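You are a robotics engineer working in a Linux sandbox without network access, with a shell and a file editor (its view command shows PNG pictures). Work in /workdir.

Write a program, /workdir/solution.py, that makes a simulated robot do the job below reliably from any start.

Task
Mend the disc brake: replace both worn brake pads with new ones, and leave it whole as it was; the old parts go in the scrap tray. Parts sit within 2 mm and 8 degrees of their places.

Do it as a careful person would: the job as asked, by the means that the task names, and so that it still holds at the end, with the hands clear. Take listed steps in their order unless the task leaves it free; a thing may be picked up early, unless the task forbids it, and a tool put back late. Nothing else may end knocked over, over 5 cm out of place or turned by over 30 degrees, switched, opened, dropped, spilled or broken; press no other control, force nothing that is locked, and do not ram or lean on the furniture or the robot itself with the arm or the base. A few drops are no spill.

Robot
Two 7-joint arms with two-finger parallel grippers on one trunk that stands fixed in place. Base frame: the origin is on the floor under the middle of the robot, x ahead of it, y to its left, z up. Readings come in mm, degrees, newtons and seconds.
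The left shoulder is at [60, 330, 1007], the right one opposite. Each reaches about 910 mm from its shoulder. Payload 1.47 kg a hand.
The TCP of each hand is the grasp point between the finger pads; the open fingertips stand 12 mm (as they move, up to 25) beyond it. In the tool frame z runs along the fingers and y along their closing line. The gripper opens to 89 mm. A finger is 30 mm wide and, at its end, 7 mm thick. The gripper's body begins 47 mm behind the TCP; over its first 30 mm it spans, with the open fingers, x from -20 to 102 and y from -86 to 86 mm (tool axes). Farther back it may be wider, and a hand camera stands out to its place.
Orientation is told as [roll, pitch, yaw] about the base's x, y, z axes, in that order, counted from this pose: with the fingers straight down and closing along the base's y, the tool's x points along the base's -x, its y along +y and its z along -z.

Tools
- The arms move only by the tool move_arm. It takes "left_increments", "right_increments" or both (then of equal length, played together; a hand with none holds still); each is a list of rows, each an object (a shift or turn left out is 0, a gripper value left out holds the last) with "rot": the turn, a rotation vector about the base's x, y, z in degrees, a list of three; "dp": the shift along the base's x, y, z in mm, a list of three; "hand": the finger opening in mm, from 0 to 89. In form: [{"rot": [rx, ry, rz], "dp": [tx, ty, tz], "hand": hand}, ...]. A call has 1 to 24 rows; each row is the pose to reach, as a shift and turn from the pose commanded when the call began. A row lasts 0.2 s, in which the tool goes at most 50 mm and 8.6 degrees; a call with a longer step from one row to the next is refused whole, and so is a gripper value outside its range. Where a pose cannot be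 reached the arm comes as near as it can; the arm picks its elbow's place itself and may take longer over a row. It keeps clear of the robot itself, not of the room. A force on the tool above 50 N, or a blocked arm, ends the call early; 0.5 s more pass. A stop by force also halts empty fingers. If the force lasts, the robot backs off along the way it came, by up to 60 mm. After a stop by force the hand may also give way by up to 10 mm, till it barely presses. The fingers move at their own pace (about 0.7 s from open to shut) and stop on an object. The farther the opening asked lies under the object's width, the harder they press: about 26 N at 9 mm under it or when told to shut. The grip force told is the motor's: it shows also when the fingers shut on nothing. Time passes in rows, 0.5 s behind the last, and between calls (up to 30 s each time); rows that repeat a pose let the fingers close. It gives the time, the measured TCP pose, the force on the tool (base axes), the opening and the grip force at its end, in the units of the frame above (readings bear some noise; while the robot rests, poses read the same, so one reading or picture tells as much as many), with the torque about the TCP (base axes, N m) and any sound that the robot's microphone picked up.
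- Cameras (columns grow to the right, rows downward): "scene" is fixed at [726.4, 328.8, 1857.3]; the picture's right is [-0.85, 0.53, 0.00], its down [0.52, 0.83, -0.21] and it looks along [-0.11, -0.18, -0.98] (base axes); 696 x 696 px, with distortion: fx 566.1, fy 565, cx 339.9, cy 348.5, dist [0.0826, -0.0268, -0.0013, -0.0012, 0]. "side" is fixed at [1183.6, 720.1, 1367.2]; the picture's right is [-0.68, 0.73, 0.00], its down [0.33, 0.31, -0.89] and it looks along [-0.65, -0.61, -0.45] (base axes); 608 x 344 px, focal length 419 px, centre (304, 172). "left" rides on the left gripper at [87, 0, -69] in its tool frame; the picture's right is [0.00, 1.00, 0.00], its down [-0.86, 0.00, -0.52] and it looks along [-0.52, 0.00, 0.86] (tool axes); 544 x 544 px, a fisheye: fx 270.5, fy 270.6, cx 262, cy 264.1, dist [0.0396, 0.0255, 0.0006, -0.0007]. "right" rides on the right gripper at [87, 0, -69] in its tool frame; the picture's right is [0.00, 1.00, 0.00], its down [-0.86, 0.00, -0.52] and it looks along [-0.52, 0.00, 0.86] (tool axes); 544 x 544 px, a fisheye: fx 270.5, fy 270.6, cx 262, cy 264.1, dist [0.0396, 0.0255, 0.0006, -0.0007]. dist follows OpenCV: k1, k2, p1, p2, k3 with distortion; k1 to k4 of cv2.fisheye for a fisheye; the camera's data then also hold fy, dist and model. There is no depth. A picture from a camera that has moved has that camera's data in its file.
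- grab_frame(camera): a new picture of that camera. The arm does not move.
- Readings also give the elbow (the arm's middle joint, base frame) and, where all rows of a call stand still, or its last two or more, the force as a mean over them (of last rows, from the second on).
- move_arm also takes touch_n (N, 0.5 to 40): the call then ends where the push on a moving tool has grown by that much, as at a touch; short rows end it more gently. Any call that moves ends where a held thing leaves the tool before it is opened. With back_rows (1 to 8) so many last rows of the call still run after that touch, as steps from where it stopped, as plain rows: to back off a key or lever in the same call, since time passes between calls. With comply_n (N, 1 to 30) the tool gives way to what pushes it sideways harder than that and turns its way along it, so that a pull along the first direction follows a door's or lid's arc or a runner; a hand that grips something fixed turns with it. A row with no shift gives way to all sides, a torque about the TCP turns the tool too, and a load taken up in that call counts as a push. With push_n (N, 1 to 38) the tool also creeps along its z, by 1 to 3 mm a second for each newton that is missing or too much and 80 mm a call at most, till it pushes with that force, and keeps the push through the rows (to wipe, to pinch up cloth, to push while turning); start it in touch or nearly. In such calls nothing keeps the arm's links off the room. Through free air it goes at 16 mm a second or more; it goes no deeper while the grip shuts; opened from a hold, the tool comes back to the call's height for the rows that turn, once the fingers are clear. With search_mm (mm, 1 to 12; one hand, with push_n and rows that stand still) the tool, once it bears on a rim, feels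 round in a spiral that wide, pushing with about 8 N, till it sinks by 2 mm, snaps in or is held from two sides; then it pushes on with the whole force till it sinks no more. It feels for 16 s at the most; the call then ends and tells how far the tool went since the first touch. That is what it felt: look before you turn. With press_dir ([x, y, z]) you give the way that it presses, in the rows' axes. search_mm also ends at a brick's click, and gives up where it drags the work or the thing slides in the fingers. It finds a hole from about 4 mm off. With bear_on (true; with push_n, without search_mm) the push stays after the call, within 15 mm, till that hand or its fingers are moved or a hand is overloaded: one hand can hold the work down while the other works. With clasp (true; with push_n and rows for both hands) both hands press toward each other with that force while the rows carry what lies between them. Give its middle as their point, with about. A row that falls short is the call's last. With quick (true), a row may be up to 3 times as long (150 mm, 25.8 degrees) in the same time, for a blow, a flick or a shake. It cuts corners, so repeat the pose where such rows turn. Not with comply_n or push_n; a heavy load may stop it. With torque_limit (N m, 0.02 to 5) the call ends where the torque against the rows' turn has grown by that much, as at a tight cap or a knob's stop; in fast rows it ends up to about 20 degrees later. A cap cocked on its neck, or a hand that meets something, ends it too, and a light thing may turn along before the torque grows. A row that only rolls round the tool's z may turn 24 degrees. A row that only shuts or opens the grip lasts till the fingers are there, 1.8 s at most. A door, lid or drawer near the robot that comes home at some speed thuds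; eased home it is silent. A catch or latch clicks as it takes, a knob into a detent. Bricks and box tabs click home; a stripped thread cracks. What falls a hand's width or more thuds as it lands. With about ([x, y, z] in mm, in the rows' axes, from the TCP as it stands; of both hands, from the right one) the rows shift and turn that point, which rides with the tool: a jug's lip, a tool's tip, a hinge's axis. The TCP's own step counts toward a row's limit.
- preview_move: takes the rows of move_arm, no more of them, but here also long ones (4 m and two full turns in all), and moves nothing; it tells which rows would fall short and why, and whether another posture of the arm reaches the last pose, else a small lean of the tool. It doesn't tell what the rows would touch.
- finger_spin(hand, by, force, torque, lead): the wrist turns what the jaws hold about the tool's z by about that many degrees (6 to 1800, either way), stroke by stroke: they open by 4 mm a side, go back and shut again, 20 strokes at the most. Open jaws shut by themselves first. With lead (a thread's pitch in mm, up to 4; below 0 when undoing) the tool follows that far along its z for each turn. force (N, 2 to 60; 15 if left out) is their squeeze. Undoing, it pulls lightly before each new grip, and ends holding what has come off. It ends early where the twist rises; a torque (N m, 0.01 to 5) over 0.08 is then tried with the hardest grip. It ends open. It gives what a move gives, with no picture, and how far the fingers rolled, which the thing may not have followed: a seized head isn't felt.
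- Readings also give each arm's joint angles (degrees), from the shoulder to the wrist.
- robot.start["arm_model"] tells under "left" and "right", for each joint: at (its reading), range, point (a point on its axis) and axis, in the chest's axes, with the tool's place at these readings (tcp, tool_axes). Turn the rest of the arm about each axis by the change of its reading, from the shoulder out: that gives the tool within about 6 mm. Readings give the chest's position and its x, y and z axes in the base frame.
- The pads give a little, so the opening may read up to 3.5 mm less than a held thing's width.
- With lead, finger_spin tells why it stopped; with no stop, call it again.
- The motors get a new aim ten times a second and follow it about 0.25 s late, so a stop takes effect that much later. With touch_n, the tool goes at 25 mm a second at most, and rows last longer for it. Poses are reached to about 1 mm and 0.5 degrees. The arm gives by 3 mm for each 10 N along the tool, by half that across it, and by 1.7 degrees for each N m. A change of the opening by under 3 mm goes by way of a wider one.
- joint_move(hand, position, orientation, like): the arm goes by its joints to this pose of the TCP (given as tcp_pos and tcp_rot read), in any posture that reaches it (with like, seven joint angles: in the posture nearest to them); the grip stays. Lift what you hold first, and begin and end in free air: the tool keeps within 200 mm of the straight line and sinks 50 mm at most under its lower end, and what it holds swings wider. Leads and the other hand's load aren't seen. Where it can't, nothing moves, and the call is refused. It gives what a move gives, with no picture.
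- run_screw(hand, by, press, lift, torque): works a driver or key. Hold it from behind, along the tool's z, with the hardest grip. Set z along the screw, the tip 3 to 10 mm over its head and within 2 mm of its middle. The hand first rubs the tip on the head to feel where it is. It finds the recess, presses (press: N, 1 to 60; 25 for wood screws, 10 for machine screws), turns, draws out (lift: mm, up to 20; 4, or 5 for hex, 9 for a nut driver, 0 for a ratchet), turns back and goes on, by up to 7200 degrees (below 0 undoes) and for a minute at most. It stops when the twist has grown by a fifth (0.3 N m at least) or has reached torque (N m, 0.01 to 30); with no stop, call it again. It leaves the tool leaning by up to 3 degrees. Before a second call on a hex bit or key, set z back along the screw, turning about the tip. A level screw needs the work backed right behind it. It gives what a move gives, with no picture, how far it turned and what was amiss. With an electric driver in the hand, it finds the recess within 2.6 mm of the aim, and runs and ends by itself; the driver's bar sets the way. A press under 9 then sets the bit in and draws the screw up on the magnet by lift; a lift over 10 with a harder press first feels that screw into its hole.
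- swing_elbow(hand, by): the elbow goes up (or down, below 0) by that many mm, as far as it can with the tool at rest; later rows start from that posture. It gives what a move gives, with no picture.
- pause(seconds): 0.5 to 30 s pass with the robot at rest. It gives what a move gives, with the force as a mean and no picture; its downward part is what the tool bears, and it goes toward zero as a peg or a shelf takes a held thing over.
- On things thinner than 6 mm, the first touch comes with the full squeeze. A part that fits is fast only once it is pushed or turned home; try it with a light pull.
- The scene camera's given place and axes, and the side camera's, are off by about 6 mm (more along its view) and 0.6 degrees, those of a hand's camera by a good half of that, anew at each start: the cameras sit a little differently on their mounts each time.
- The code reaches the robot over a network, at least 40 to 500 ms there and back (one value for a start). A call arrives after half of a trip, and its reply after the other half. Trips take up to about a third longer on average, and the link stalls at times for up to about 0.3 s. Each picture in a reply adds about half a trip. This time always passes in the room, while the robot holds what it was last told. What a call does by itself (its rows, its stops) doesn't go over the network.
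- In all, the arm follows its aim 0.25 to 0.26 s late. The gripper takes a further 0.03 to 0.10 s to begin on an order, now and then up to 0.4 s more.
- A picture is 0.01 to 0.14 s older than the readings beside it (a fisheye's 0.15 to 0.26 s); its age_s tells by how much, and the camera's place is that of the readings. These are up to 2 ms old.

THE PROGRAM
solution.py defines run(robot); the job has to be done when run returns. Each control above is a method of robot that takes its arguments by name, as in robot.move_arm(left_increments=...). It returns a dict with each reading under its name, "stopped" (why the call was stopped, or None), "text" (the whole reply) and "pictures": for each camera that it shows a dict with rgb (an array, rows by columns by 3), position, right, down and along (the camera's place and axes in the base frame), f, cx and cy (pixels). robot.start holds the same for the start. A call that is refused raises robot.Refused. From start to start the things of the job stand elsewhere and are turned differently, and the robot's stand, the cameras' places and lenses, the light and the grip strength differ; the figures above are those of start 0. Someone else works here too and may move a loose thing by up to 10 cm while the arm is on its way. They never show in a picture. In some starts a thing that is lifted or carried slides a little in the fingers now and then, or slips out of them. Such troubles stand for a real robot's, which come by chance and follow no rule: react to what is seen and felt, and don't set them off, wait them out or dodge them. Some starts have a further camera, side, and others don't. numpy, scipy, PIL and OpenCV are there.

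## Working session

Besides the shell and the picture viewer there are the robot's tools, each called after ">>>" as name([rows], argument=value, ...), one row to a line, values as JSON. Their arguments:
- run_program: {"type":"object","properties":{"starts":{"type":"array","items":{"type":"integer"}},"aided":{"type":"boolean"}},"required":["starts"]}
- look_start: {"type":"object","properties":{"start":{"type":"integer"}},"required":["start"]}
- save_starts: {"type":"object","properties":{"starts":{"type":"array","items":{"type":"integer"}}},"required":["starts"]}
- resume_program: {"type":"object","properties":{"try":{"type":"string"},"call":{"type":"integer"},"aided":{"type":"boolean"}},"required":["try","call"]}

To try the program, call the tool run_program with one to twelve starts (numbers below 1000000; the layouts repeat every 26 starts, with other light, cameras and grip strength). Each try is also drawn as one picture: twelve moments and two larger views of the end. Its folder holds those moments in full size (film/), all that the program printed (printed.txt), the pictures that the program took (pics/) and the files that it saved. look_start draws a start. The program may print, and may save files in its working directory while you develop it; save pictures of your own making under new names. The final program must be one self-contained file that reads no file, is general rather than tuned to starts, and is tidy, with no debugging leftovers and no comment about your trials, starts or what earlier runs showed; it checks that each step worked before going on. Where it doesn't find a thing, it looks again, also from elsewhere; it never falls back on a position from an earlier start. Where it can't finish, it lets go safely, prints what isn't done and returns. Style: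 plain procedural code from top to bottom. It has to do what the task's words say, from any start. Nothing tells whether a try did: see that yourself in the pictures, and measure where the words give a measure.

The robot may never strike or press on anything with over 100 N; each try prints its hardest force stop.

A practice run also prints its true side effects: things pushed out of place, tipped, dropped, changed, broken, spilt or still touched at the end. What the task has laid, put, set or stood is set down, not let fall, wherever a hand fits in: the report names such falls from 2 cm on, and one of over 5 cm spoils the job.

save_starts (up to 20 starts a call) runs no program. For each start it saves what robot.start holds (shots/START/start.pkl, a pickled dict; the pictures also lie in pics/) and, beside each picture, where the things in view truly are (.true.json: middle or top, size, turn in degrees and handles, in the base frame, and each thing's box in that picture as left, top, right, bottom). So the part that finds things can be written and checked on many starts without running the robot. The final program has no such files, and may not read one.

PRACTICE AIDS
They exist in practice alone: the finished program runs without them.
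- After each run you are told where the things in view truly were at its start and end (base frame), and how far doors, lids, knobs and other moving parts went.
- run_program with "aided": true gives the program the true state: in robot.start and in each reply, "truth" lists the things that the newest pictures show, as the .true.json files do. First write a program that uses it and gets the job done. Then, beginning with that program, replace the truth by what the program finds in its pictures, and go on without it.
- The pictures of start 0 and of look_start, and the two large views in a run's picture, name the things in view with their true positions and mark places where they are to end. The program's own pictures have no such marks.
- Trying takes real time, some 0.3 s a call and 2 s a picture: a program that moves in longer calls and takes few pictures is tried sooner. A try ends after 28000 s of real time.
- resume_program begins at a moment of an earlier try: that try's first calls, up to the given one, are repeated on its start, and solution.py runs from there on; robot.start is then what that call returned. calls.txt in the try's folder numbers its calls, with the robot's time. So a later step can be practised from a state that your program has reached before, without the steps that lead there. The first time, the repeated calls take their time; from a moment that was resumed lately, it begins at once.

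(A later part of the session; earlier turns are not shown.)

```bash
cd /workdir; ls; ls src; wc -l src/*; cat mk.sh; cat src/a_geometry.py src/b_shapes.py
```

```text
ba.py
base.py
dev.py
efit.py
kin.py
lib.py
m003.npy
m006.npy
main.py
mk.sh
pics
runs
shots
solution.py
src
start0
t1.py
t2.py
t3.py
t4.py
tail_base.py
tail_collect.py
v
a_geometry.py
b_shapes.py
c_arm.py
d_move.py
e_pictures.py
f_find.py
g_survey.py
  137 src/a_geometry.py
   87 src/b_shapes.py
  110 src/c_arm.py
  142 src/d_move.py
  156 src/e_pictures.py
  148 src/f_find.py
   48 src/g_survey.py
  828 total
#!/bin/bash
cat /workdir/src/[a-y]_*.py > /workdir/main.py
"""Mend the disc brake: pin and spacer out, worn pads to the scrap tray, new pads, spacer and pin in.

Lengths are mm, angles degrees, forces newtons. A pose is a 4x4 matrix. A box is a pose whose last
row holds its half sizes; every solid is a stack of boxes.
"""
import itertools

import cv2
import numpy as np
from scipy.optimize import least_squares
from scipy.sparse.csgraph import dijkstra
from scipy.spatial.transform import Rotation

X, Y, Z = np.eye(3)
HANDS = ("left", "right")
world = {}


class Trouble(Exception):
    """A step did not work."""


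# ---------------------------------------------------------------- poses and boxes

def shift(x, y=0.0, z=0.0):
    poses = np.tile(np.eye(4), np.broadcast(x, y, z).shape + (1, 1))
    poses[..., 0, 3], poses[..., 1, 3], poses[..., 2, 3] = x, y, z
    return poses


def turn(axis, degrees=1.0):
    vectors = np.radians(np.asarray(degrees, float))[..., None] * np.asarray(axis, float)
    poses = np.tile(np.eye(4), (vectors.size // 3, 1, 1))
    poses[:, :3, :3] = Rotation.from_rotvec(vectors.reshape(-1, 3)).as_matrix()
    return poses.reshape(vectors.shape[:-1] + (4, 4))


def nudge(values):
    """Pose from three shifts and a rotation vector."""
    values = np.asarray(values, float)
    return shift(values[..., 0], values[..., 1], values[..., 2]) @ turn(values[..., 3:6])


def inverse(poses):
    return np.linalg.inv(poses)


def carry(pose, points):
    return np.asarray(points, float) @ np.swapaxes(pose[..., :3, :3], -1, -2) + (
        pose[:3, 3] if pose.ndim == 2 else pose[..., None, :3, 3])


def difference(first, second):
    """Shift and rotation vector, in base axes, that lead from the first pose to the second."""
    rotation = second[..., :3, :3] @ np.swapaxes(first[..., :3, :3], -1, -2)
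    vector = Rotation.from_matrix(rotation.reshape(-1, 3, 3)).as_rotvec(degrees=True)
    return second[..., :3, 3] - first[..., :3, 3], vector.reshape(rotation.shape[:-1])


def length(vectors):
    return np.linalg.norm(vectors, axis=-1)


def unit(vectors):
    return vectors / (length(vectors)[..., None] + 1e-12)


def combinations(*choices):
    """One array for each list of choices, running through all their combinations."""
    return np.array(list(itertools.product(*choices)), float).T


def solid(*spans):
    """Boxes from rows of (x0, x1, y0, y1, z0, z1)."""
    spans = np.array(spans, float).reshape(-1, 3, 2)
    boxes = shift(*spans.mean(2).T)
    boxes[:, 3, :3] = np.abs(spans[..., 1] - spans[..., 0]) / 2
    return boxes


def placed(poses, boxes):
    moved = np.empty(np.broadcast_shapes(poses[..., None, :, :].shape, boxes.shape))
    moved[..., :3, :] = poses[..., None, :3, :3] @ boxes[..., :3, :]
    moved[..., :3, 3] += poses[..., None, :3, 3]
    moved[..., 3, :] = boxes[..., 3, :]
    return moved


def grown(boxes, margin):
    boxes = boxes.copy()
    boxes[..., 3, :3] += margin
    return boxes


def join(*solids):
    return np.concatenate([np.empty((0, 4, 4)), *solids])


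def clearance(moving, fixed, enough=30.0):
    """Least gap between each of the moving solids and the fixed one, by separating axes."""
    gaps = np.full(len(moving), float(enough))
    local = np.einsum("nkc,mca->nkma", moving[..., :3, 3], fixed[:, :3, :3], optimize=True)
    local -= np.einsum("mc,mca->ma", fixed[:, :3, 3], fixed[:, :3, :3])
    apart = length(np.maximum(np.abs(local) - fixed[:, 3, :3], 0))
    n, k, m = np.nonzero(apart < length(moving[..., 3, :3])[..., None] + enough)
    t, ha, hb = local[n, k, m], fixed[m, 3, :3], moving[n, k, 3, :3]
    R = np.swapaxes(fixed[m, :3, :3], 1, 2) @ moving[n, k, :3, :3]
    A = np.abs(R)
    best = (np.abs(t) - ha - (A * hb[:, None]).sum(2)).max(1)
    best = np.maximum(best, (np.abs((t[..., None] * R).sum(1)) - hb - (A * ha[..., None]).sum(1)).max(1))
    near = best < enough
    n, t, ha, hb, R, A, best = (a[near] for a in (n, t, ha, hb, R, A, best))
    one, two = [1, 2, 0], [2, 0, 1]
    across = (np.abs(t[:, two, None] * R[:, one] - t[:, one, None] * R[:, two])
              - ha[:, one, None] * A[:, two] - ha[:, two, None] * A[:, one]
              - hb[:, None, one] * A[:, :, two] - hb[:, None, two] * A[:, :, one])
    across = np.where(A < 0.999, across / np.sqrt(np.maximum(1 - R * R, 1e-6)), -np.inf)
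    np.minimum.at(gaps, n, np.maximum(best, across.max((1, 2), initial=-np.inf)))
    return gaps


def trace(origins, directions, boxes):
    """Where each ray enters and leaves each box, in lengths of its direction."""
    enter, leave = -np.inf, np.inf
    for k in range(3):
        axis, half = boxes[:, :3, k], boxes[:, 3, k]
        start = origins @ axis.T - (boxes[:, :3, 3] * axis).sum(1)
        rate = 1 / (directions @ axis.T + 1e-9)
        middle, spread = -start * rate, half * np.abs(rate)
        enter, leave = np.maximum(enter, middle - spread), np.minimum(leave, middle + spread)
    return enter, leave


def hidden(points, eye, boxes):
    enter, leave = trace(points, eye - points, grown(boxes, -0.15))
    return ((enter < leave) & (leave > 0) & (enter < 1)).any(-1)


# ---------------------------------------------------------------- what the things look like
# The brake's x is the way the pin goes in. Each part is gripped across its y.

def rod(start, end, radius):
    return join(*placed(turn(X, [0, 45, 90, 135]), solid((start, end, -radius, radius, -0.41 * radius, 0.41 * radius))))


def spots(spacing, *spans):
    """Points spread evenly through the spans."""
    points = []
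    for span in np.array(spans, float).reshape(-1, 3, 2):
        counts = np.maximum(np.round((span[:, 1] - span[:, 0]) / spacing), 1)
        points.append(combinations(*[low + (np.arange(n) + 0.5) / n * (high - low) for (low, high), n in zip(span, counts)]).T)
    return np.concatenate(points)


def pattern(*patches):
    """Points and their colours from pairs of a colour and its points."""
    return (np.concatenate([points for _, points in patches]),
            np.concatenate([np.tile(np.log(np.array(colour) + 8.0), (len(points), 1)) for colour, points in patches]))


def around(x, y, width):
    return [(-x - width, x + width, y, y + width, 0, 0), (-x - width, x + width, -y - width, -y, 0, 0),
            (x, x + width, -y, y, 0, 0), (-x - width, -x, -y, y, 0, 0)]


BENCH_HEIGHT = 820.0
TALLEST = 275.0
WOOD, GREY, RED, NAVY = (190, 155, 110), (100, 100, 105), (210, 50, 45), (55, 75, 115)
YELLOW, GREEN, PAPER = (195, 150, 30), (35, 85, 30), (195, 180, 160)

BRAKE = solid((-35, 35, -65, 65, 0, 8), (-8.5, 8.5, 31.5, 48.5, 8, 70), (-8.5, 8.5, -48.5, -31.5, 8, 70),
              (6.5, 20.5, -27.5, 27.5, 63, 88), (-20.5, -6.5, -27.5, 27.5, 63, 88),
              (-9, 9, 17.5, 50, 63, 88), (-9, 9, -50, -17.5, 63, 88),
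              (6.5, 18, -5.7, 5.7, 88, 101), (-18, -6.5, -5.7, 5.7, 88, 101))
RACK = solid((-154, 24, -44, 44, 0, 8),
             (-90, -86, -19.5, 19.5, 8, 19), (-81.2, -77.2, -19.5, 19.5, 8, 23.2),
             (-46, -42, -19.5, 19.5, 8, 19), (-37.2, -33.2, -19.5, 19.5, 8, 23.2),
             (-1, 3, -17.6, 17.6, 8, 27), (6.6, 10.6, -17.6, 17.6, 8, 27),
             (-142, -136.3, -11.7, 11.7, 8, 15.4), (-142, -136.3, 6.3, 11.7, 15, 18.2), (-142, -136.3, -11.7, -6.3, 15, 18.2),
             (-120, -114.3, -11.7, 11.7, 8, 19), (-120, -114.3, 2.4, 8, 19, 22.4), (-120, -114.3, -8, -2.4, 19, 22.4))
RACK_BESIDE_BRAKE = shift(0.0, -125.0)
BOLTS = {"brake": combinations((-27, 27), (-57, 57), [8.3]).T, "rack": combinations((-147, 17), (-37, 37), [8.3]).T}
TRAY = solid((-55, 55, -40, 40, 0, 4), (-55, 55, 37, 40, 0, 30), (-55, 55, -40, -37, 0, 30),
             (52, 55, -40, 40, 0, 30), (-55, -52, -40, 40, 0, 30))
BOARD = shift(0.0, 0.0, 3.0) @ turn(X, -30)
LEAFLET = join(placed(BOARD, solid((-218, 218, -8, 14, 0, 312))), solid((-215, 215, -5, 198, 0, 5), (-160, 160, 110, 198, 0, 190)))
BOTTLE = solid((-48, 48, -48, 48, 0, 160), (-66, 66, -66, 66, 160, 230))
FURNITURE = {"brake": BRAKE, "rack": RACK, "tray": TRAY, "leaflet": LEAFLET, "bottle": BOTTLE}
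TRUNK = solid((-130, 140, -420, 420, -400, -262), (-80, 20, -45, 45, -262, 600))

BRAKE_PATTERN = pattern(
    (RED, spots(6, (-6, 6, -13, 13, 126, 126))),
    (NAVY, spots(10, (-33, -13, -62, 62, 8, 8), (13, 33, -62, 62, 8, 8))),
    (GREY, spots(20, (-150, 20, -165, -85, 8, 8))),
    (WOOD, spots(15, (-55, -40, -75, 85, 0, 0), (40, 55, -75, 85, 0, 0), (-40, 40, 70, 85, 0, 0),
                 (-160, -55, -76, -61, 0, 0), (-160, 45, -190, -175, 0, 0), (30, 45, -175, -75, 0, 0), (-175, -160, -175, -75, 0, 0))))
TRAY_PATTERN = pattern((YELLOW, spots(10, (-52, 52, -37, 37, 4, 4), *np.array(around(50, 35, 4)) + [0, 0, 0, 0, 28, 28])),
                       (WOOD, spots(10, *around(60, 45, 12))))
BOTTLE_PATTERN = pattern((GREEN, spots(12, (-18, 18, -18, 18, 10, 150))), (WOOD, spots(25, *around(50, 50, 25))))
DRAWINGS = [(-190, -78, 160, 200), (-168, -100, 200, 250), (-52, 52, 20, 55), (-32, 32, 55, 122), (72, 195, 30, 97),
            (-35, 35, 150, 175), (-20, 20, 175, 232), (100, 168, 148, 172), (113, 155, 172, 232),
            (-175, -95, 20, 48), (-160, -108, 48, 100)]
SHEET = spots(16, (-208, 208, 0, 0, 0, 296))
INK = np.array([(SHEET[:, 0] > a) & (SHEET[:, 0] < b) & (SHEET[:, 2] > c) & (SHEET[:, 2] < d) for a, b, c, d in DRAWINGS])
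LEAFLET_PATTERN = pattern(((35, 42, 58), carry(BOARD, SHEET[INK[:5].any(0)])), ((105, 105, 108), carry(BOARD, SHEET[INK[5:].any(0)])),
                          (PAPER, carry(BOARD, SHEET[~INK.any(0)])))



def pad(colour, lining):
    fins = [(0, 11.5, y - 1, y + 1, 32, 42) for y in np.linspace(-16, 16, 8)]
    plate, pad_lining = (0, 1.6, -17, 17, 0, 33), (-lining, 0, -14.5, 14.5, 0.5, 17.5)
    return dict(colour=colour, width=34.0, boxes=solid(plate, (0, 11.5, -17, 17, 32, 42), pad_lining),
                looks=grown(solid(plate, (0, 2.4, -17, 17, 32, 42), *fins), -0.15), grip=(0, 11.5, 0, 0, 32, 42))


SPACER = solid((-1.4, 1.4, -13, 13, 0, 39), (-7, 7, -14, 14, 38, 52))
PARTS = {"new pad 1": pad("blue", 2.4), "new pad 2": pad("blue", 2.4), "worn pad 1": pad("brown", 1.0), "worn pad 2": pad("brown", 1.0),
         "spacer": dict(colour="red", width=28.0, boxes=SPACER, looks=grown(SPACER, -0.15), grip=(-6, 6, 0, 0, 39, 51)),
         "pin": dict(colour="yellow", width=11.0, boxes=solid((-12, 0, -5.5, 5.5, -5.5, 5.5), (0, 35, -2, 2, -2, 2)),
                     looks=join(rod(-11.8, 0, 5.2), rod(-1, 32, 1.9)), grip=(-12, 0, 0, 0, -2, 2))}
HOMES = {"worn pad 1": turn(Z, 180) @ shift(4.5, 0, 70), "worn pad 2": shift(4.5, 0, 70),
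         "spacer": shift(0.0, 0, 74), "pin": shift(-17.5, 0, 95)}
```

```bash
cd /workdir; cat src/c_arm.py src/d_move.py
```

```text
# ---------------------------------------------------------------- the arms

def tip_length(opening):
    """How far the fingertips stand beyond the TCP."""
    return np.sqrt(55.0 ** 2 - (opening / 2 - 9) ** 2) - 29.7


def gripper(opening, widest=0.0):
    """The hand in the tool frame, with the room that the fingers sweep when they open to widest."""
    tip, inner, outer = tip_length(opening), opening / 2, max(opening, widest) / 2
    finger = [(12.5, 7, tip - 11, tip), (15, 7, tip - 11, tip - 2.5), (15, 13, tip - 40, tip - 11),
              (16, 19, tip - 62, tip - 40)]
    return solid(*[(-x, x, side * inner, side * (outer + y), z0, z1) for x, y, z0, z1 in finger for side in (-1, 1)],
                 (-22, 22, -outer - 47, outer + 47, -80, tip - 62), (-32, 32, -58, 58, -110, -43),
                 (-42, 42, -60, 60, -190, -110), (-66, -30, -27, 27, -122, -78),
                 (64, 114, -22, 22, -102, -56), (30, 85, -16, 16, -130, -80))


def link(start, end, across, half_width, half_depth, overhang):
    along = unit(end - start)
    across = unit(across - along * (across @ along))
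    box = shift(*(start + end) / 2)
    box[:3, :3] = np.stack([along, across, np.cross(along, across)], 1)
    box[3, :3] = length(end - start) / 2 + overhang, half_width, half_depth
    return box


def build_arm(model, chest):
    points, axes = carry(chest, model["point"]), unit(np.array(model["axis"]) @ chest[:3, :3].T)
    twists = np.zeros((7, 4, 4))
    twists[:, :3, :3] = np.cross(np.eye(3), axes[:, None])
    twists[:, :3, 3] = np.cross(points, axes)
    tool = shift(*model["tcp"])
    tool[:3, :3] = Rotation.from_matrix(np.array(model["tool_axes"]).T).as_matrix()
    tool = chest @ tool
    shoulder, elbow, wrist, flange = points[1], points[3], points[5], points[6]
    links = np.array([link(shoulder, elbow, axes[3], 105, 70, 50), link(elbow, wrist, axes[5], 100, 75, 45),
                      link(wrist - 40 * tool[:3, 2], flange + 20 * tool[:3, 2], axes[5], 55, 55, 40)])
    limits = np.array(model["range"]) + [10, -10]
    limits[3] = 37, 160
    return dict(at=np.array(model["at"]), limits=limits, points=points, axes=axes,
                twists=twists, tool=tool, links=links, mount=np.zeros(6), calibrated=False)


def link_frames(hand, joints):
    arm = world[hand]
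    angles = np.radians(joints - arm["at"])[..., None, None]
    frames = np.eye(4) + np.sin(angles) * arm["twists"] + (1 - np.cos(angles)) * (arm["twists"] @ arm["twists"])
    for i in range(1, 7):
        frames[:, i] = frames[:, i - 1] @ frames[:, i]
    return frames


def tool_at(hand, joints):
    return link_frames(hand, joints)[:, 6] @ world[hand]["tool"]


def arm_boxes(hand, joints):
    frames = link_frames(hand, joints)[:, [2, 4, 5]]
    return placed(frames, world[hand]["links"][:, None])[:, :, 0]


def solve(hand, targets, joints, steps, level_elbow=0):
    """Joint angles for the targets, by least change from those given, and whether each is reached within limits.

    During the first level_elbow steps the elbow is drawn up over the line from shoulder to wrist.
    """
    arm, joints = world[hand], np.array(joints, float)
    for step in range(steps + 1):
        frames = link_frames(hand, joints)
        tools = frames[:, 6] @ arm["tool"]
        offset, twist = difference(tools, targets)
        error = np.hstack([offset, 200 * np.radians(twist)])
        if step == steps:
            break
        axes = (frames[..., :3, :3] @ arm["axes"][..., None])[..., 0]
        points = (frames[..., :3, :3] @ arm["points"][..., None])[..., 0] + frames[..., :3, 3]
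        rates = np.concatenate([np.cross(axes, tools[:, None, :3, 3] - points), 200 * axes], 2)
        wish = -np.radians(joints) * np.eye(7)[2] * (step < level_elbow)
        error -= (wish[..., None] * rates).sum(1)
        gram = np.swapaxes(rates, 1, 2) @ rates + 60 * np.eye(6)
        change = np.degrees(wish + (rates @ np.linalg.solve(gram, error[..., None]))[..., 0])
        joints += change * np.minimum(1, 25 / (np.abs(change).max(1, keepdims=True) + 1e-9))
        if step < level_elbow:
            joints[:, 6] = (joints[:, 6] + 180) % 360 - 180
    return joints, (length(error) < 0.5) & (limit_margin(hand, joints) > 0)


def limit_margin(hand, joints):
    low, high = world[hand]["limits"].T
    return np.minimum(joints - low, high - joints).min(1)


def postures(hand, targets):
    """The elbow-up posture for each tool pose, and whether there is one."""
    arm = world[hand]
    to_wrist = carry(targets, [[0, 0, -247]])[:, 0] - arm["points"][0]
    joints = np.tile([0.0, 10, 0, 90, 0, 70, 0], (len(targets), 1))
    joints[:, 0] = np.degrees(np.arctan2(to_wrist[:, 1], to_wrist[:, 0])) * np.sign(arm["axes"][0, 2])
    frames = link_frames(hand, joints)[:, 6]
    joints[:, 6] = (difference(frames @ arm["tool"], targets)[1] * (frames[:, :3, :3] @ arm["axes"][6])).sum(1)
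    joints, reached = solve(hand, targets, joints, 16, level_elbow=12)
    return joints, reached & (np.abs(joints[:, 2]) < 45) & (np.abs(joints[:, 4]) < 130)


def arm_clearance(hand, joints, load, fixed, enough=30.0):
    """Least gap between the fixed solid and the arm with the load, which is given in the tool frame."""
    return clearance(np.concatenate([arm_boxes(hand, joints), placed(tool_at(hand, joints), load)], 1), fixed, enough)


# ---------------------------------------------------------------- moving

DOWNWARD = np.diag([-1.0, 1.0, -1.0, 1.0])
FREE_AIR = 10.0


def tool_pose(hand):
    pose = shift(*world["readings"][hand + "_tcp_pos"])
    pose[:3, :3] = Rotation.from_euler("xyz", world["readings"][hand + "_tcp_rot"], degrees=True).as_matrix()
    return pose @ DOWNWARD


def opening_of(hand):
    return world["readings"][hand + "_gripper_width"]


def joints_of(hand):
    return np.array(world["readings"][hand + "_joint angles"], float)


def whole_arm(hand):
    return join(arm_boxes(hand, joints_of(hand)[None])[0], placed(tool_pose(hand), gripper(opening_of(hand))))


def part_boxes(name):
    return PARTS[name]["boxes"]


def surroundings(without=()):
    """Everything that is known to be on the bench, and the bench itself."""
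    things = [placed(world[name], boxes) for name, boxes in FURNITURE.items()
              if world.get(name) is not None and name not in without]
    things += [placed(pose, part_boxes(name)) for name, pose in world["parts"].items() if name not in without]
    top = world["bench"] + (0 if world["surveyed"] else TALLEST)
    return join(solid((-2000, 2000, -2000, 2000, 0, world["bench"]), (200, 2000, -2000, 2000, 0, top)), *things)


def obstacles(hand, without=()):
    other = HANDS[1 - HANDS.index(hand)]
    return join(surroundings(without), placed(world["chest"], TRUNK), grown(whole_arm(other), 25))


def load_of(hand):
    """The hand and what it holds, in the tool frame."""
    held = [placed(inverse(grasp), part_boxes(name)) for holder, name, grasp in world["held"] if holder == hand]
    return join(gripper(opening_of(hand)), *held)


def note(reply, hand, aim):
    """Keep a reply's readings and the pose that the hand is now told to hold. True if the move ran to its end."""
    world["readings"] = reply
    world[hand]["aim"] = tool_pose(hand) if reply["stopped"] else aim
    return not reply["stopped"]


def slide(hand, target, step=25.0, opening=None, rest=2, **options):
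    """Move the tool straight to the target, step mm a row, and rest there. True if nothing stopped it."""
    while True:
        start = world[hand]["aim"]
        offset, twist = difference(start, target)
        count = int(max(1, np.ceil(length(offset) / step), np.ceil(length(twist) / 5)))
        shares = (np.minimum(np.arange(1, count + rest + 1), count) / count)[:24]
        rows = [{"dp": (share * offset).tolist(), "rot": (share * twist).tolist()} for share in shares]
        if opening is not None:
            rows = [dict(row, hand=float(opening)) for row in rows]
        aim = shift(*start[:3, 3] + shares[-1] * offset) @ turn(shares[-1] * twist) @ shift(*-start[:3, 3]) @ start
        if not note(world["robot"].move_arm(**{hand + "_increments": rows}, **options), hand, aim):
            return False
        if shares[-1] == 1:
            return True


def set_opening(hand, opening):
    slide(hand, world[hand]["aim"], opening=opening, rest=1)


def hop_is_free(hand, start, end, load, fixed, margin):
    joints = np.linspace(start, end, int(np.abs(end - start) @ [0.9, 0.9, 0.5, 0.7, 0.4, 0.4, 0.2]) + 3)
    path = tool_at(hand, joints)[:, :3, 3]
    if length(path - np.linspace(path[0], path[-1], len(path))).max() > 120 or path[:, 2].min() < min(path[[0, -1], 2]) - 30:
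        return False
    return all(arm_clearance(hand, some, load, fixed, margin + 1).min() >= margin for some in (joints[::5], joints))


def route(hand, goal):
    """Postures that lead to the goal posture through free air, staying low; None if there are none."""
    start, load, fixed = joints_of(hand), load_of(hand), obstacles(hand)
    margin = min(FREE_AIR, arm_clearance(hand, np.array([start, goal]), load, fixed).min() - 1.5)
    share, rise, inward, sideways = combinations((0, 0.33, 0.67, 1), (0, 25, 55, 100, 160, 230, 300), (0, 90), (0, -90, 90))
    seeds = start + share[:, None] * (goal - start)
    tools = tool_at(hand, seeds)
    outward = unit((tools[:, :3, 3] - world[hand]["points"][0]) * [1, 1, 0])
    offsets = rise[:, None] * Z - inward[:, None] * outward + sideways[:, None] * np.cross(Z, outward)
    vias, reached = solve(hand, shift(*offsets.T) @ tools, seeds, 10)
    nodes = np.vstack([start, goal, vias[reached & (arm_clearance(hand, vias, load, fixed) > FREE_AIR + 3)]])
    places = tool_at(hand, nodes)[:, :3, 3]
    costs = length(places[:, None] - places) + np.abs(nodes[:, None] - nodes).max(2) / 2 + 60
    free = set()
    for _ in range(1500):
        before = dijkstra(costs, indices=1, return_predecessors=True)[1]
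        if before[0] < 0:
            break
        path = [0]
        while path[-1] != 1:
            path.append(before[path[-1]])
        for a, b in zip(path, path[1:]):
            if (a, b) not in free and not hop_is_free(hand, nodes[a], nodes[b], load, fixed, margin):
                costs[a, b] = costs[b, a] = np.inf
                break
            free.add((a, b))
        else:
            return nodes[path[1:]]
    return None


def travel(hand, goal, pose=None):
    """Bring the arm to the goal posture, whose tool pose may be given more exactly."""
    path = route(hand, goal)
    if path is None:
        raise Trouble("there is no free way for the %s arm" % hand)
    poses = tool_at(hand, path)
    if pose is not None:
        poses[-1] = pose
    for joints, aim in zip(path, poses):
        angles = Rotation.from_matrix((aim @ DOWNWARD)[:3, :3]).as_euler("xyz", degrees=True)
        try:
            reply = world["robot"].joint_move(hand=hand, position=aim[:3, 3].tolist(), orientation=angles.tolist(),
                                              like=joints.tolist())
        except world["robot"].Refused as refusal:
            raise Trouble("the %s arm refused a move: %s" % (hand, refusal))
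        if not note(reply, hand, aim):
            raise Trouble("the %s arm was stopped on its way: %s" % (hand, reply["stopped"]))


def stand_by(hand):
    """Bring the hand up beside its shoulder, out of the other's way."""
    side = np.sign(world[hand]["points"][0, 1])
    pose = shift(*world[hand]["points"][0] + [230, 110 * side, 0]) @ turn(Z, 60 * side) @ DOWNWARD
    pose[2, 3] = world["bench"] + TALLEST + 100
    travel(hand, postures(hand, pose[None])[0][0])
```

```bash
cd /workdir; cat src/e_pictures.py src/f_find.py src/g_survey.py
```

```text
# ---------------------------------------------------------------- pictures

def make_view(camera, picture):
    view = dict(picture, camera=camera, given=shift(*picture["position"]))
    axes = np.stack([picture["right"], picture["down"], picture["along"]], 1)
    view["given"][:3, :3] = Rotation.from_matrix(axes).as_matrix()
    view["focal"] = np.array([picture["f"], picture.get("fy", picture["f"])])
    view["centre"] = np.array([picture["cx"], picture["cy"]])
    view["tone"] = 16 * np.sqrt(picture["rgb"].astype(np.float32))
    view["log"] = np.log(cv2.GaussianBlur(picture["rgb"].astype(np.float32), (0, 0), 0.7) + 8)
    view["robot"] = join(*[placed(tool_pose(hand), gripper(opening_of(hand))[:10]) if hand == camera else whole_arm(hand)
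                           for hand in HANDS])
    rows, columns = picture["rgb"].shape[:2]
    grid = combinations(range(2, rows, 4), range(2, columns, 4)).T[:, ::-1]
    free = ~covers(view, grid, view["robot"]) & (rays(view, grid) @ view["given"][:3, 2] > 0.42)
    view["free"] = cv2.resize(np.uint8(free).reshape(len(range(2, rows, 4)), -1), (columns, rows), interpolation=cv2.INTER_NEAREST)
    return view


def take_picture(camera):
    return make_view(camera, world["robot"].grab_frame(camera=camera)["pictures"][camera])


def eye_pose(view, mount=None):
    if view["camera"] not in HANDS:
        return view["given"]
    return view["given"] @ nudge(world[view["camera"]]["mount"] if mount is None else mount)


def fisheye_radius(view, angle):
    return angle * np.polyval([*view["dist"][::-1], 1], angle ** 2)


def project(view, points, mount=None):
    """Pixels of points; those outside the lens's field land far off the picture."""
    local = carry(inverse(eye_pose(view, mount)), points)
    radius = length(local[..., :2])[..., None] + 1e-9
    angle = np.arctan2(radius, local[..., 2:])
    if view.get("model") == "fisheye":
        flat = local[..., :2] / radius * fisheye_radius(view, angle)
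    else:
        k1, k2, p1, p2, k3 = view.get("dist", np.zeros(5))
        flat = local[..., :2] / radius * np.tan(np.minimum(angle, 1.05))
        square = (flat ** 2).sum(-1, keepdims=True)
        flat = flat * (np.polyval([k3, k2, k1, 1], square) + 2 * (flat @ [p2, p1])[..., None]) + square * [p2, p1]
        flat = np.where(angle < 1.05, flat, 99.0)
    return flat * view["focal"] + view["centre"]


def rays(view, pixels):
    flat = (np.asarray(pixels, float) - view["centre"]) / view["focal"]
    if view.get("model") == "fisheye":
        table = np.linspace(0, 1.5, 1500)
        angle = np.interp(length(flat), fisheye_radius(view, table), table)[:, None]
        local = np.hstack([unit(flat) * np.sin(angle), np.cos(angle)])
    else:
        flat = cv2.undistortPoints(flat[:, None], np.eye(3), np.array(view.get("dist", np.zeros(5))))[:, 0]
        local = unit(np.hstack([flat, np.ones((len(flat), 1))]))
    return local @ eye_pose(view)[:3, :3].T


def on_level(view, pixels, height):
    """Where the pixels' rays meet a level plane."""
    eye, directions = eye_pose(view)[:3, 3], rays(view, pixels)
    return eye + directions * (height - eye[2]) / np.minimum(directions[:, 2:], -1e-3)


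def inside(view, pixels, border=4):
    return ((pixels > border) & (pixels < np.array(view["rgb"].shape[1::-1]) - 1 - border)).all(-1)


def sample(image, pixels, how=cv2.INTER_LINEAR):
    count = pixels.size // 2
    table = np.resize(pixels.astype(np.float32), (count // 256 + 1, 256, 2)) if count else np.zeros((1, 1, 2), np.float32)
    values = cv2.remap(image, table, None, how, borderMode=cv2.BORDER_REPLICATE)
    return values.reshape((-1,) + image.shape[2:])[:count].reshape(pixels.shape[:-1] + image.shape[2:])


def box_points(boxes, index, where):
    chosen = boxes[index]
    return (chosen[:, :3, :3] @ (where * chosen[:, 3, :3])[..., None])[..., 0] + chosen[:, :3, 3]


def outer_edges(boxes):
    """Spots along the solid's outer edges: their box, their place in it (-1 to 1) and the edge's axis."""
    index, where, axes = [], [], []
    for k, axis, corner in itertools.product(range(len(boxes)), range(3), itertools.product((-1, 1), repeat=2)):
        count = int(np.clip(boxes[k, 3, axis] * 1.3, 1, 14))
        for along in ((np.arange(count) + 0.5) / count - 0.5) * 1.6:
            index.append(k)
            where.append(np.insert(np.array(corner, float), axis, along))
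            axes.append(axis)
    index, where, axes = np.array(index), np.array(where), np.array(axes)
    outer = np.ones(len(index), bool)
    for side in (1, 2):
        step = 0.3 * (np.eye(3)[(axes + side) % 3] - np.eye(3)[(axes - side) % 3])
        beside = box_points(boxes, index, where * (1 + step / boxes[index, 3, :3]))
        local = np.einsum("nmc,mca->nma", beside[:, None] - boxes[:, :3, 3], boxes[:, :3, :3])
        outer &= ~(np.abs(local) < boxes[:, 3, :3]).all(2).any(1)
    return index[outer], where[outer], axes[outer]


def covers(view, pixels, boxes):
    enter, leave = trace(eye_pose(view)[:3, 3], rays(view, pixels), boxes)
    return ((enter < leave) & (leave > 0)).any(1)


def outline(view, boxes, points, directions, others):
    """Which of the edge spots lie in sight on the solid's outline, with their pixels and normals."""
    pixels = project(view, points)
    normals = unit(project(view, points + 0.2 * directions) - pixels)[:, ::-1] * [-1, 1]
    shown = inside(view, pixels) & ~hidden(points, eye_pose(view)[:3, 3], join(boxes, others, view["robot"]))
    shown &= covers(view, pixels + 0.3 * normals, boxes) != covers(view, pixels - 0.3 * normals, boxes)
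    return np.nonzero(shown)[0], pixels[shown], normals[shown]


def find_edges(view, pixels, normals, reach):
    """The picture's edge within reach of each pixel along its normal, and whether there is one."""
    tangents = normals[:, ::-1] * [-1, 1]
    offsets = np.arange(-reach - 1, reach + 1.01, 0.25)
    lines = pixels[:, None] + normals[:, None] * offsets[:, None]
    profile = sum(sample(view["tone"], lines + side * tangents[:, None], cv2.INTER_CUBIC) for side in (-1, 0, 1)) / 3
    slope, offsets = length(profile[:, 4:] - profile[:, :-4]), offsets[2:-2]
    best = (slope * np.exp(-0.5 * (offsets / reach) ** 2)).argmax(1)
    peak = slope[np.arange(len(best)), best]
    weights = np.maximum(slope - 0.6 * peak[:, None], 0) * (np.abs(offsets - offsets[best, None]) < 1.3)
    offset = (weights @ offsets) / (weights.sum(1) + 1e-9)
    return pixels + normals * offset[:, None], (peak > 7) & (best > 0) & (best < len(offsets) - 1)


def fit_edges(views, model, values, stiffness, others, reaches=(4, 3, 2, 1.5, 1.5)):
    """Adjust values till the edges of the boxes model(values) lie on those in the pictures.

    Returns the values and the share of the edges in view that were met.
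    """
    first = values = np.array(values, float)
    index, where, axes = outer_edges(model(values))
    for reach in reaches:
        boxes, matches, in_view = model(values), [], 0
        points = box_points(boxes, index, where)
        for view in views:
            shown, pixels, normals = outline(view, boxes, points, boxes[index, :3, axes], others)
            pixels, found = find_edges(view, pixels, normals, reach)
            matches.append((view, shown[found], pixels[found], normals[found]))
            in_view += len(shown)

        def misses(trial):
            spots = box_points(model(trial), index, where)
            return np.concatenate([((project(view, spots[chosen]) - pixels) * normals).sum(1)
                                   for view, chosen, pixels, normals in matches] + [stiffness * (trial - first)])

        result = least_squares(misses, values, loss="cauchy", f_scale=reach / 4, max_nfev=12)
        values = result.x
    return values, (np.abs(result.fun[:-len(values)]) < 0.6).sum() / max(in_view, 40)


# ---------------------------------------------------------------- finding the fixtures

def tints(logs):
    """Redness, blueness and, with less weight, brightness of log colours."""
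    return logs @ np.array([[1, 0, 0], [-1, -1, 0.4], [0, 1, 0]], np.float32)


def colour_map(view, colour):
    """How surely, from 0 to 1, each pixel has this colour."""
    red, green, blue = np.moveaxis(view["log"], 2, 0)
    lead = {"red": np.minimum(red - green - 0.62, red - blue - 0.55),
            "yellow": np.minimum(green - blue - 0.75, 0.5 - np.abs(red - green - 0.1)),
            "green": np.minimum(green - red - 0.2, green - blue - 0.15),
            "blue": blue - red - 0.4}[colour]
    return np.clip(0.5 + lead / 0.3, 0, 1)


def colour_patches(view, colour, height, smallest, largest):
    """Middles of the patches of this colour, taken to be at this height, whose size in mm² fits."""
    _, _, stats, middles = cv2.connectedComponentsWithStats(np.uint8(colour_map(view, colour) > 0.5))
    if len(middles) < 2:
        return np.empty((0, 3))
    points = on_level(view, middles[1:], height)
    areas = stats[1:, 4] * (length(points - eye_pose(view)[:3, 3]) / view["f"]) ** 2
    return points[(areas > smallest) & (areas < largest) & (length(points[:, :2]) < 1300)]


def standing(places):
    """Poses on the bench from rows of x, y and yaw."""
    places = np.asarray(places, float)
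    return shift(places[..., 0], places[..., 1], world["bench"]) @ turn(Z, places[..., 2])


def likeness(views, marks, poses, face=None):
    """How well each pose of a colour pattern agrees with the views: the correlations, summed."""
    points, expected = carry(poses, marks[0]), tints(marks[1])
    total = np.zeros(len(poses))
    for view in views:
        pixels = project(view, points)
        weights = (inside(view, pixels) * sample(view["free"], pixels))[..., None]
        count = weights.sum(1, keepdims=True) + 1e-6
        seen, meant = ((values - (values * weights).sum(1, keepdims=True) / count) * weights
                       for values in (tints(sample(view["log"], pixels)), expected))
        spread = ((seen ** 2).sum((1, 2)) + 0.02 * count.ravel()) * ((expected - expected.mean(0)) ** 2).sum()
        score = np.maximum((seen * meant).sum((1, 2)), 0) / np.sqrt(spread)
        if face is not None:
            score *= (unit(eye_pose(view)[:3, 3] - points.mean(1)) * (poses[:, :3, :3] @ face)).sum(1) > 0.1
        total += score ** 3
    return total ** (1 / 3)


def best_place(views, marks, places, step, face=None):
    """The place (x, y, yaw), at or near one of those given, at which the pattern fits best; and how well."""
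    if not len(places):
        return None, 0.0
    moves = combinations((0, -1, 1), (0, -1, 1), (0, -1, 1)).T * step
    for keep, scale in ((8, 1), (6, 0.6), (4, 0.6), (2, 0.3), (1, 0.3), (1, 0.15), (1, 0)):
        scores = np.concatenate([likeness(views, marks, standing(some), face)
                                 for some in np.array_split(places, len(places) // 500 + 1)])
        order = np.argsort(-scores)[:keep]
        best, places = places[order[0]], np.unique((places[order, None] + scale * moves).reshape(-1, 3), axis=0)
    return best, scores.max()


def places_from_colour(views, colour, height, sizes, yaws):
    points = np.concatenate([colour_patches(view, colour, world["bench"] + height, *sizes) for view in views])
    return np.array([(x, y, yaw) for x, y, _ in points for yaw in yaws])


def find_brake(views):
    places = places_from_colour(views, "red", 122, (60, 1500), range(-180, 180, 8))
    place, score = best_place(views, BRAKE_PATTERN, places, (6, 6, 4))
    return (standing(place), score) if score > 0.6 else (None, score)


def find_tray(views):
    places = places_from_colour(views, "yellow", 18, (1500, 20000), range(0, 180, 10))
    place, score = best_place(views, TRAY_PATTERN, places, (12, 12, 6))
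    return (standing(place), score) if score > 0.6 else (None, score)


def find_bottle(views):
    places = np.concatenate([places_from_colour(views, "green", height, (800, 15000), [0]).reshape(-1, 3) for height in (40, 80, 120)])
    place, score = best_place(views, BOTTLE_PATTERN, places, (15, 15, 0))
    return (standing(place), score) if score > 0.6 else (None, score)


def find_leaflet(views):
    brake = world["brake"]
    x, y, yaw = combinations(range(-300, 301, 20), range(200, 601, 20), range(-120, -59, 8))
    places = np.c_[carry(brake, np.c_[x, y, 0 * x])[:, :2], yaw + np.degrees(np.arctan2(brake[1, 0], brake[0, 0]))]
    place, score = best_place(views, LEAFLET_PATTERN, places, (12, 12, 4), face=-BOARD[:3, 1])
    return (standing(place), score) if score > 0.45 else (None, score)


def find_bolt(view, point, reach):
    """Pixel of the bright bolt head within reach of the point, or None."""
    steps = np.arange(-3 * (reach + 5), 3 * (reach + 5) + 1) / 3
    x, y = np.meshgrid(steps, steps)
    pixels = project(view, point + np.stack([x, y, 0 * x], -1))
    patch = sample(view["rgb"].min(2).astype(np.float32), pixels, cv2.INTER_CUBIC)
    middle = slice(3 * reach, -3 * reach)
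    disc = np.clip(5 - 1.5 * np.hypot(x, y)[middle, middle], 0, 1).astype(np.float32)
    scores = cv2.matchTemplate(patch, disc, cv2.TM_CCOEFF_NORMED)
    row, column = np.unravel_index(scores.argmax(), scores.shape)
    if scores[row, column] < 0.72 or min(row, column) == 0 or max(row, column) == 6 * reach:
        return None
    fine = [(after - before) / (4 * peak - 2 * before - 2 * after)
            for before, peak, after in (scores[row, column - 1:column + 2], scores[row - 1:row + 2, column])]
    pixel = project(view, point + np.append((np.array([column, row]) + fine) / 3 - reach, 0))
    return pixel if inside(view, pixel, 12) else None


def calibrate(hand, views):
    """Fit the camera's mount and the places of brake and rack to the eight bolts. True if they agree."""
    def fixtures(values):
        return [world[name] @ shift(x, y, values[12]) @ turn(Z, yaw) for name, (x, y, yaw) in zip(BOLTS, values[6:12].reshape(2, 3))]

    def bolts(values):
        return np.concatenate([carry(pose, BOLTS[name]) for name, pose in zip(BOLTS, fixtures(values))])

    values = np.append(world[hand]["mount"], np.zeros(7))
    stiffness = np.r_[np.full(3, 0.03), np.full(3, 0.3), np.full(6, 0.01), 0.5]
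    for reach in (12, 6, 2):
        points, found = bolts(values), []
        standing_there = join(*map(placed, fixtures(values), (BRAKE, RACK)))
        for view in views:
            shown = ~hidden(points, eye_pose(view)[:3, 3], join(view["robot"], standing_there))
            found += [(view, k, find_bolt(view, points[k], reach)) for k in np.nonzero(shown)[0]]
        found = [entry for entry in found if entry[2] is not None]

        def misses(trial):
            heads = bolts(trial)
            return np.concatenate([project(view, heads[k], trial[:6]) - pixel for view, k, pixel in found] + [stiffness * trial])

        result = least_squares(misses, values, loss="soft_l1" if reach > 6 else "cauchy", f_scale=reach / 5)
        values = result.x
        world[hand]["mount"] = values[:6]
    met = np.array([k for _, k, _ in found], int)[length(result.fun[:-13].reshape(-1, 2)) < 0.9]
    world['dbg']=(found,result.fun)
    print("CAL", len(found), len(met), np.median(np.abs(result.fun[:-13])).round(3), values.round(2))
    if min((met < 4).sum(), (met >= 4).sum()) < 8 or len(set(met)) < 6:
        return False
    world["brake"], world["rack"] = fixtures(values)
    world["bench"] = world["brake"][2, 3]
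    return True


# ---------------------------------------------------------------- looking round

CAMERA_PLACE = np.array([87.0, 0.0, -69.0])


def angle_between(first, second):
    return np.degrees(np.arccos(np.clip((unit(first) * unit(second)).sum(-1), -1, 1)))


def look_at(hand, points, distances, earlier=(), without=()):
    """Picture the points from one of the distances, from a side unlike those of the earlier views."""
    middle = points.mean(0)
    yaw, lean, roll, aim, distance = combinations(range(0, 360, 20), (-40, -20, 0, 20, 40), (-25, 0, 25), (5, 28), distances)
    tools = shift(*middle) @ turn(Z, yaw) @ turn(Y, lean) @ turn(X, roll) @ DOWNWARD
    tools = tools @ shift(*-(CAMERA_PLACE + distance[:, None] * (turn(Y, -aim)[:, :3, 2])).T)
    fixed, load = obstacles(hand), load_of(hand)
    tools = tools[clearance(placed(tools, load), fixed) > FREE_AIR + 6]
    joints, reached = postures(hand, tools)
    reached &= arm_clearance(hand, joints, load, fixed) > FREE_AIR + 6
    tools, joints = tools[reached], joints[reached]
    eyes = carry(tools, CAMERA_PLACE[None])[:, 0]
    in_the_way = surroundings(without) if world["surveyed"] else join()
    scores = 3 - 3 * hidden(points, eyes[:, None], in_the_way).mean(1) - length(eyes - middle) / min(distances)
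    scores -= np.abs(joints - joints_of(hand)).max(1) / 400 + (angle_between(eyes - middle, Z) / 60) ** 4
    scores += np.minimum(limit_margin(hand, joints), 15) / 60
    scores += np.min([np.minimum(angle_between(eyes - middle, view["given"][:3, 3] - middle), 45) / 30
                      + np.minimum(length(difference(view["tool"], tools)[1]), 80) / 100 for view in earlier] or [0], 0)
    for choice in np.argsort(-scores)[:6]:
        if route(hand, joints[choice]) is not None:
            travel(hand, joints[choice])
            return picture_at_rest(hand)
    raise Trouble("the %s hand finds no place to look from" % hand)


def picture_at_rest(hand):
    world["readings"] = world["robot"].pause(seconds=0.5)
    return dict(take_picture(hand), tool=tool_pose(hand))


def set_brake(pose):
    world["brake"], world["rack"] = pose, pose @ RACK_BESIDE_BRAKE
    world["parts"] = {name: pose @ home for name, home in HOMES.items()}


def bolt_points():
    return np.concatenate([carry(world[name], points) for name, points in BOLTS.items()])
```

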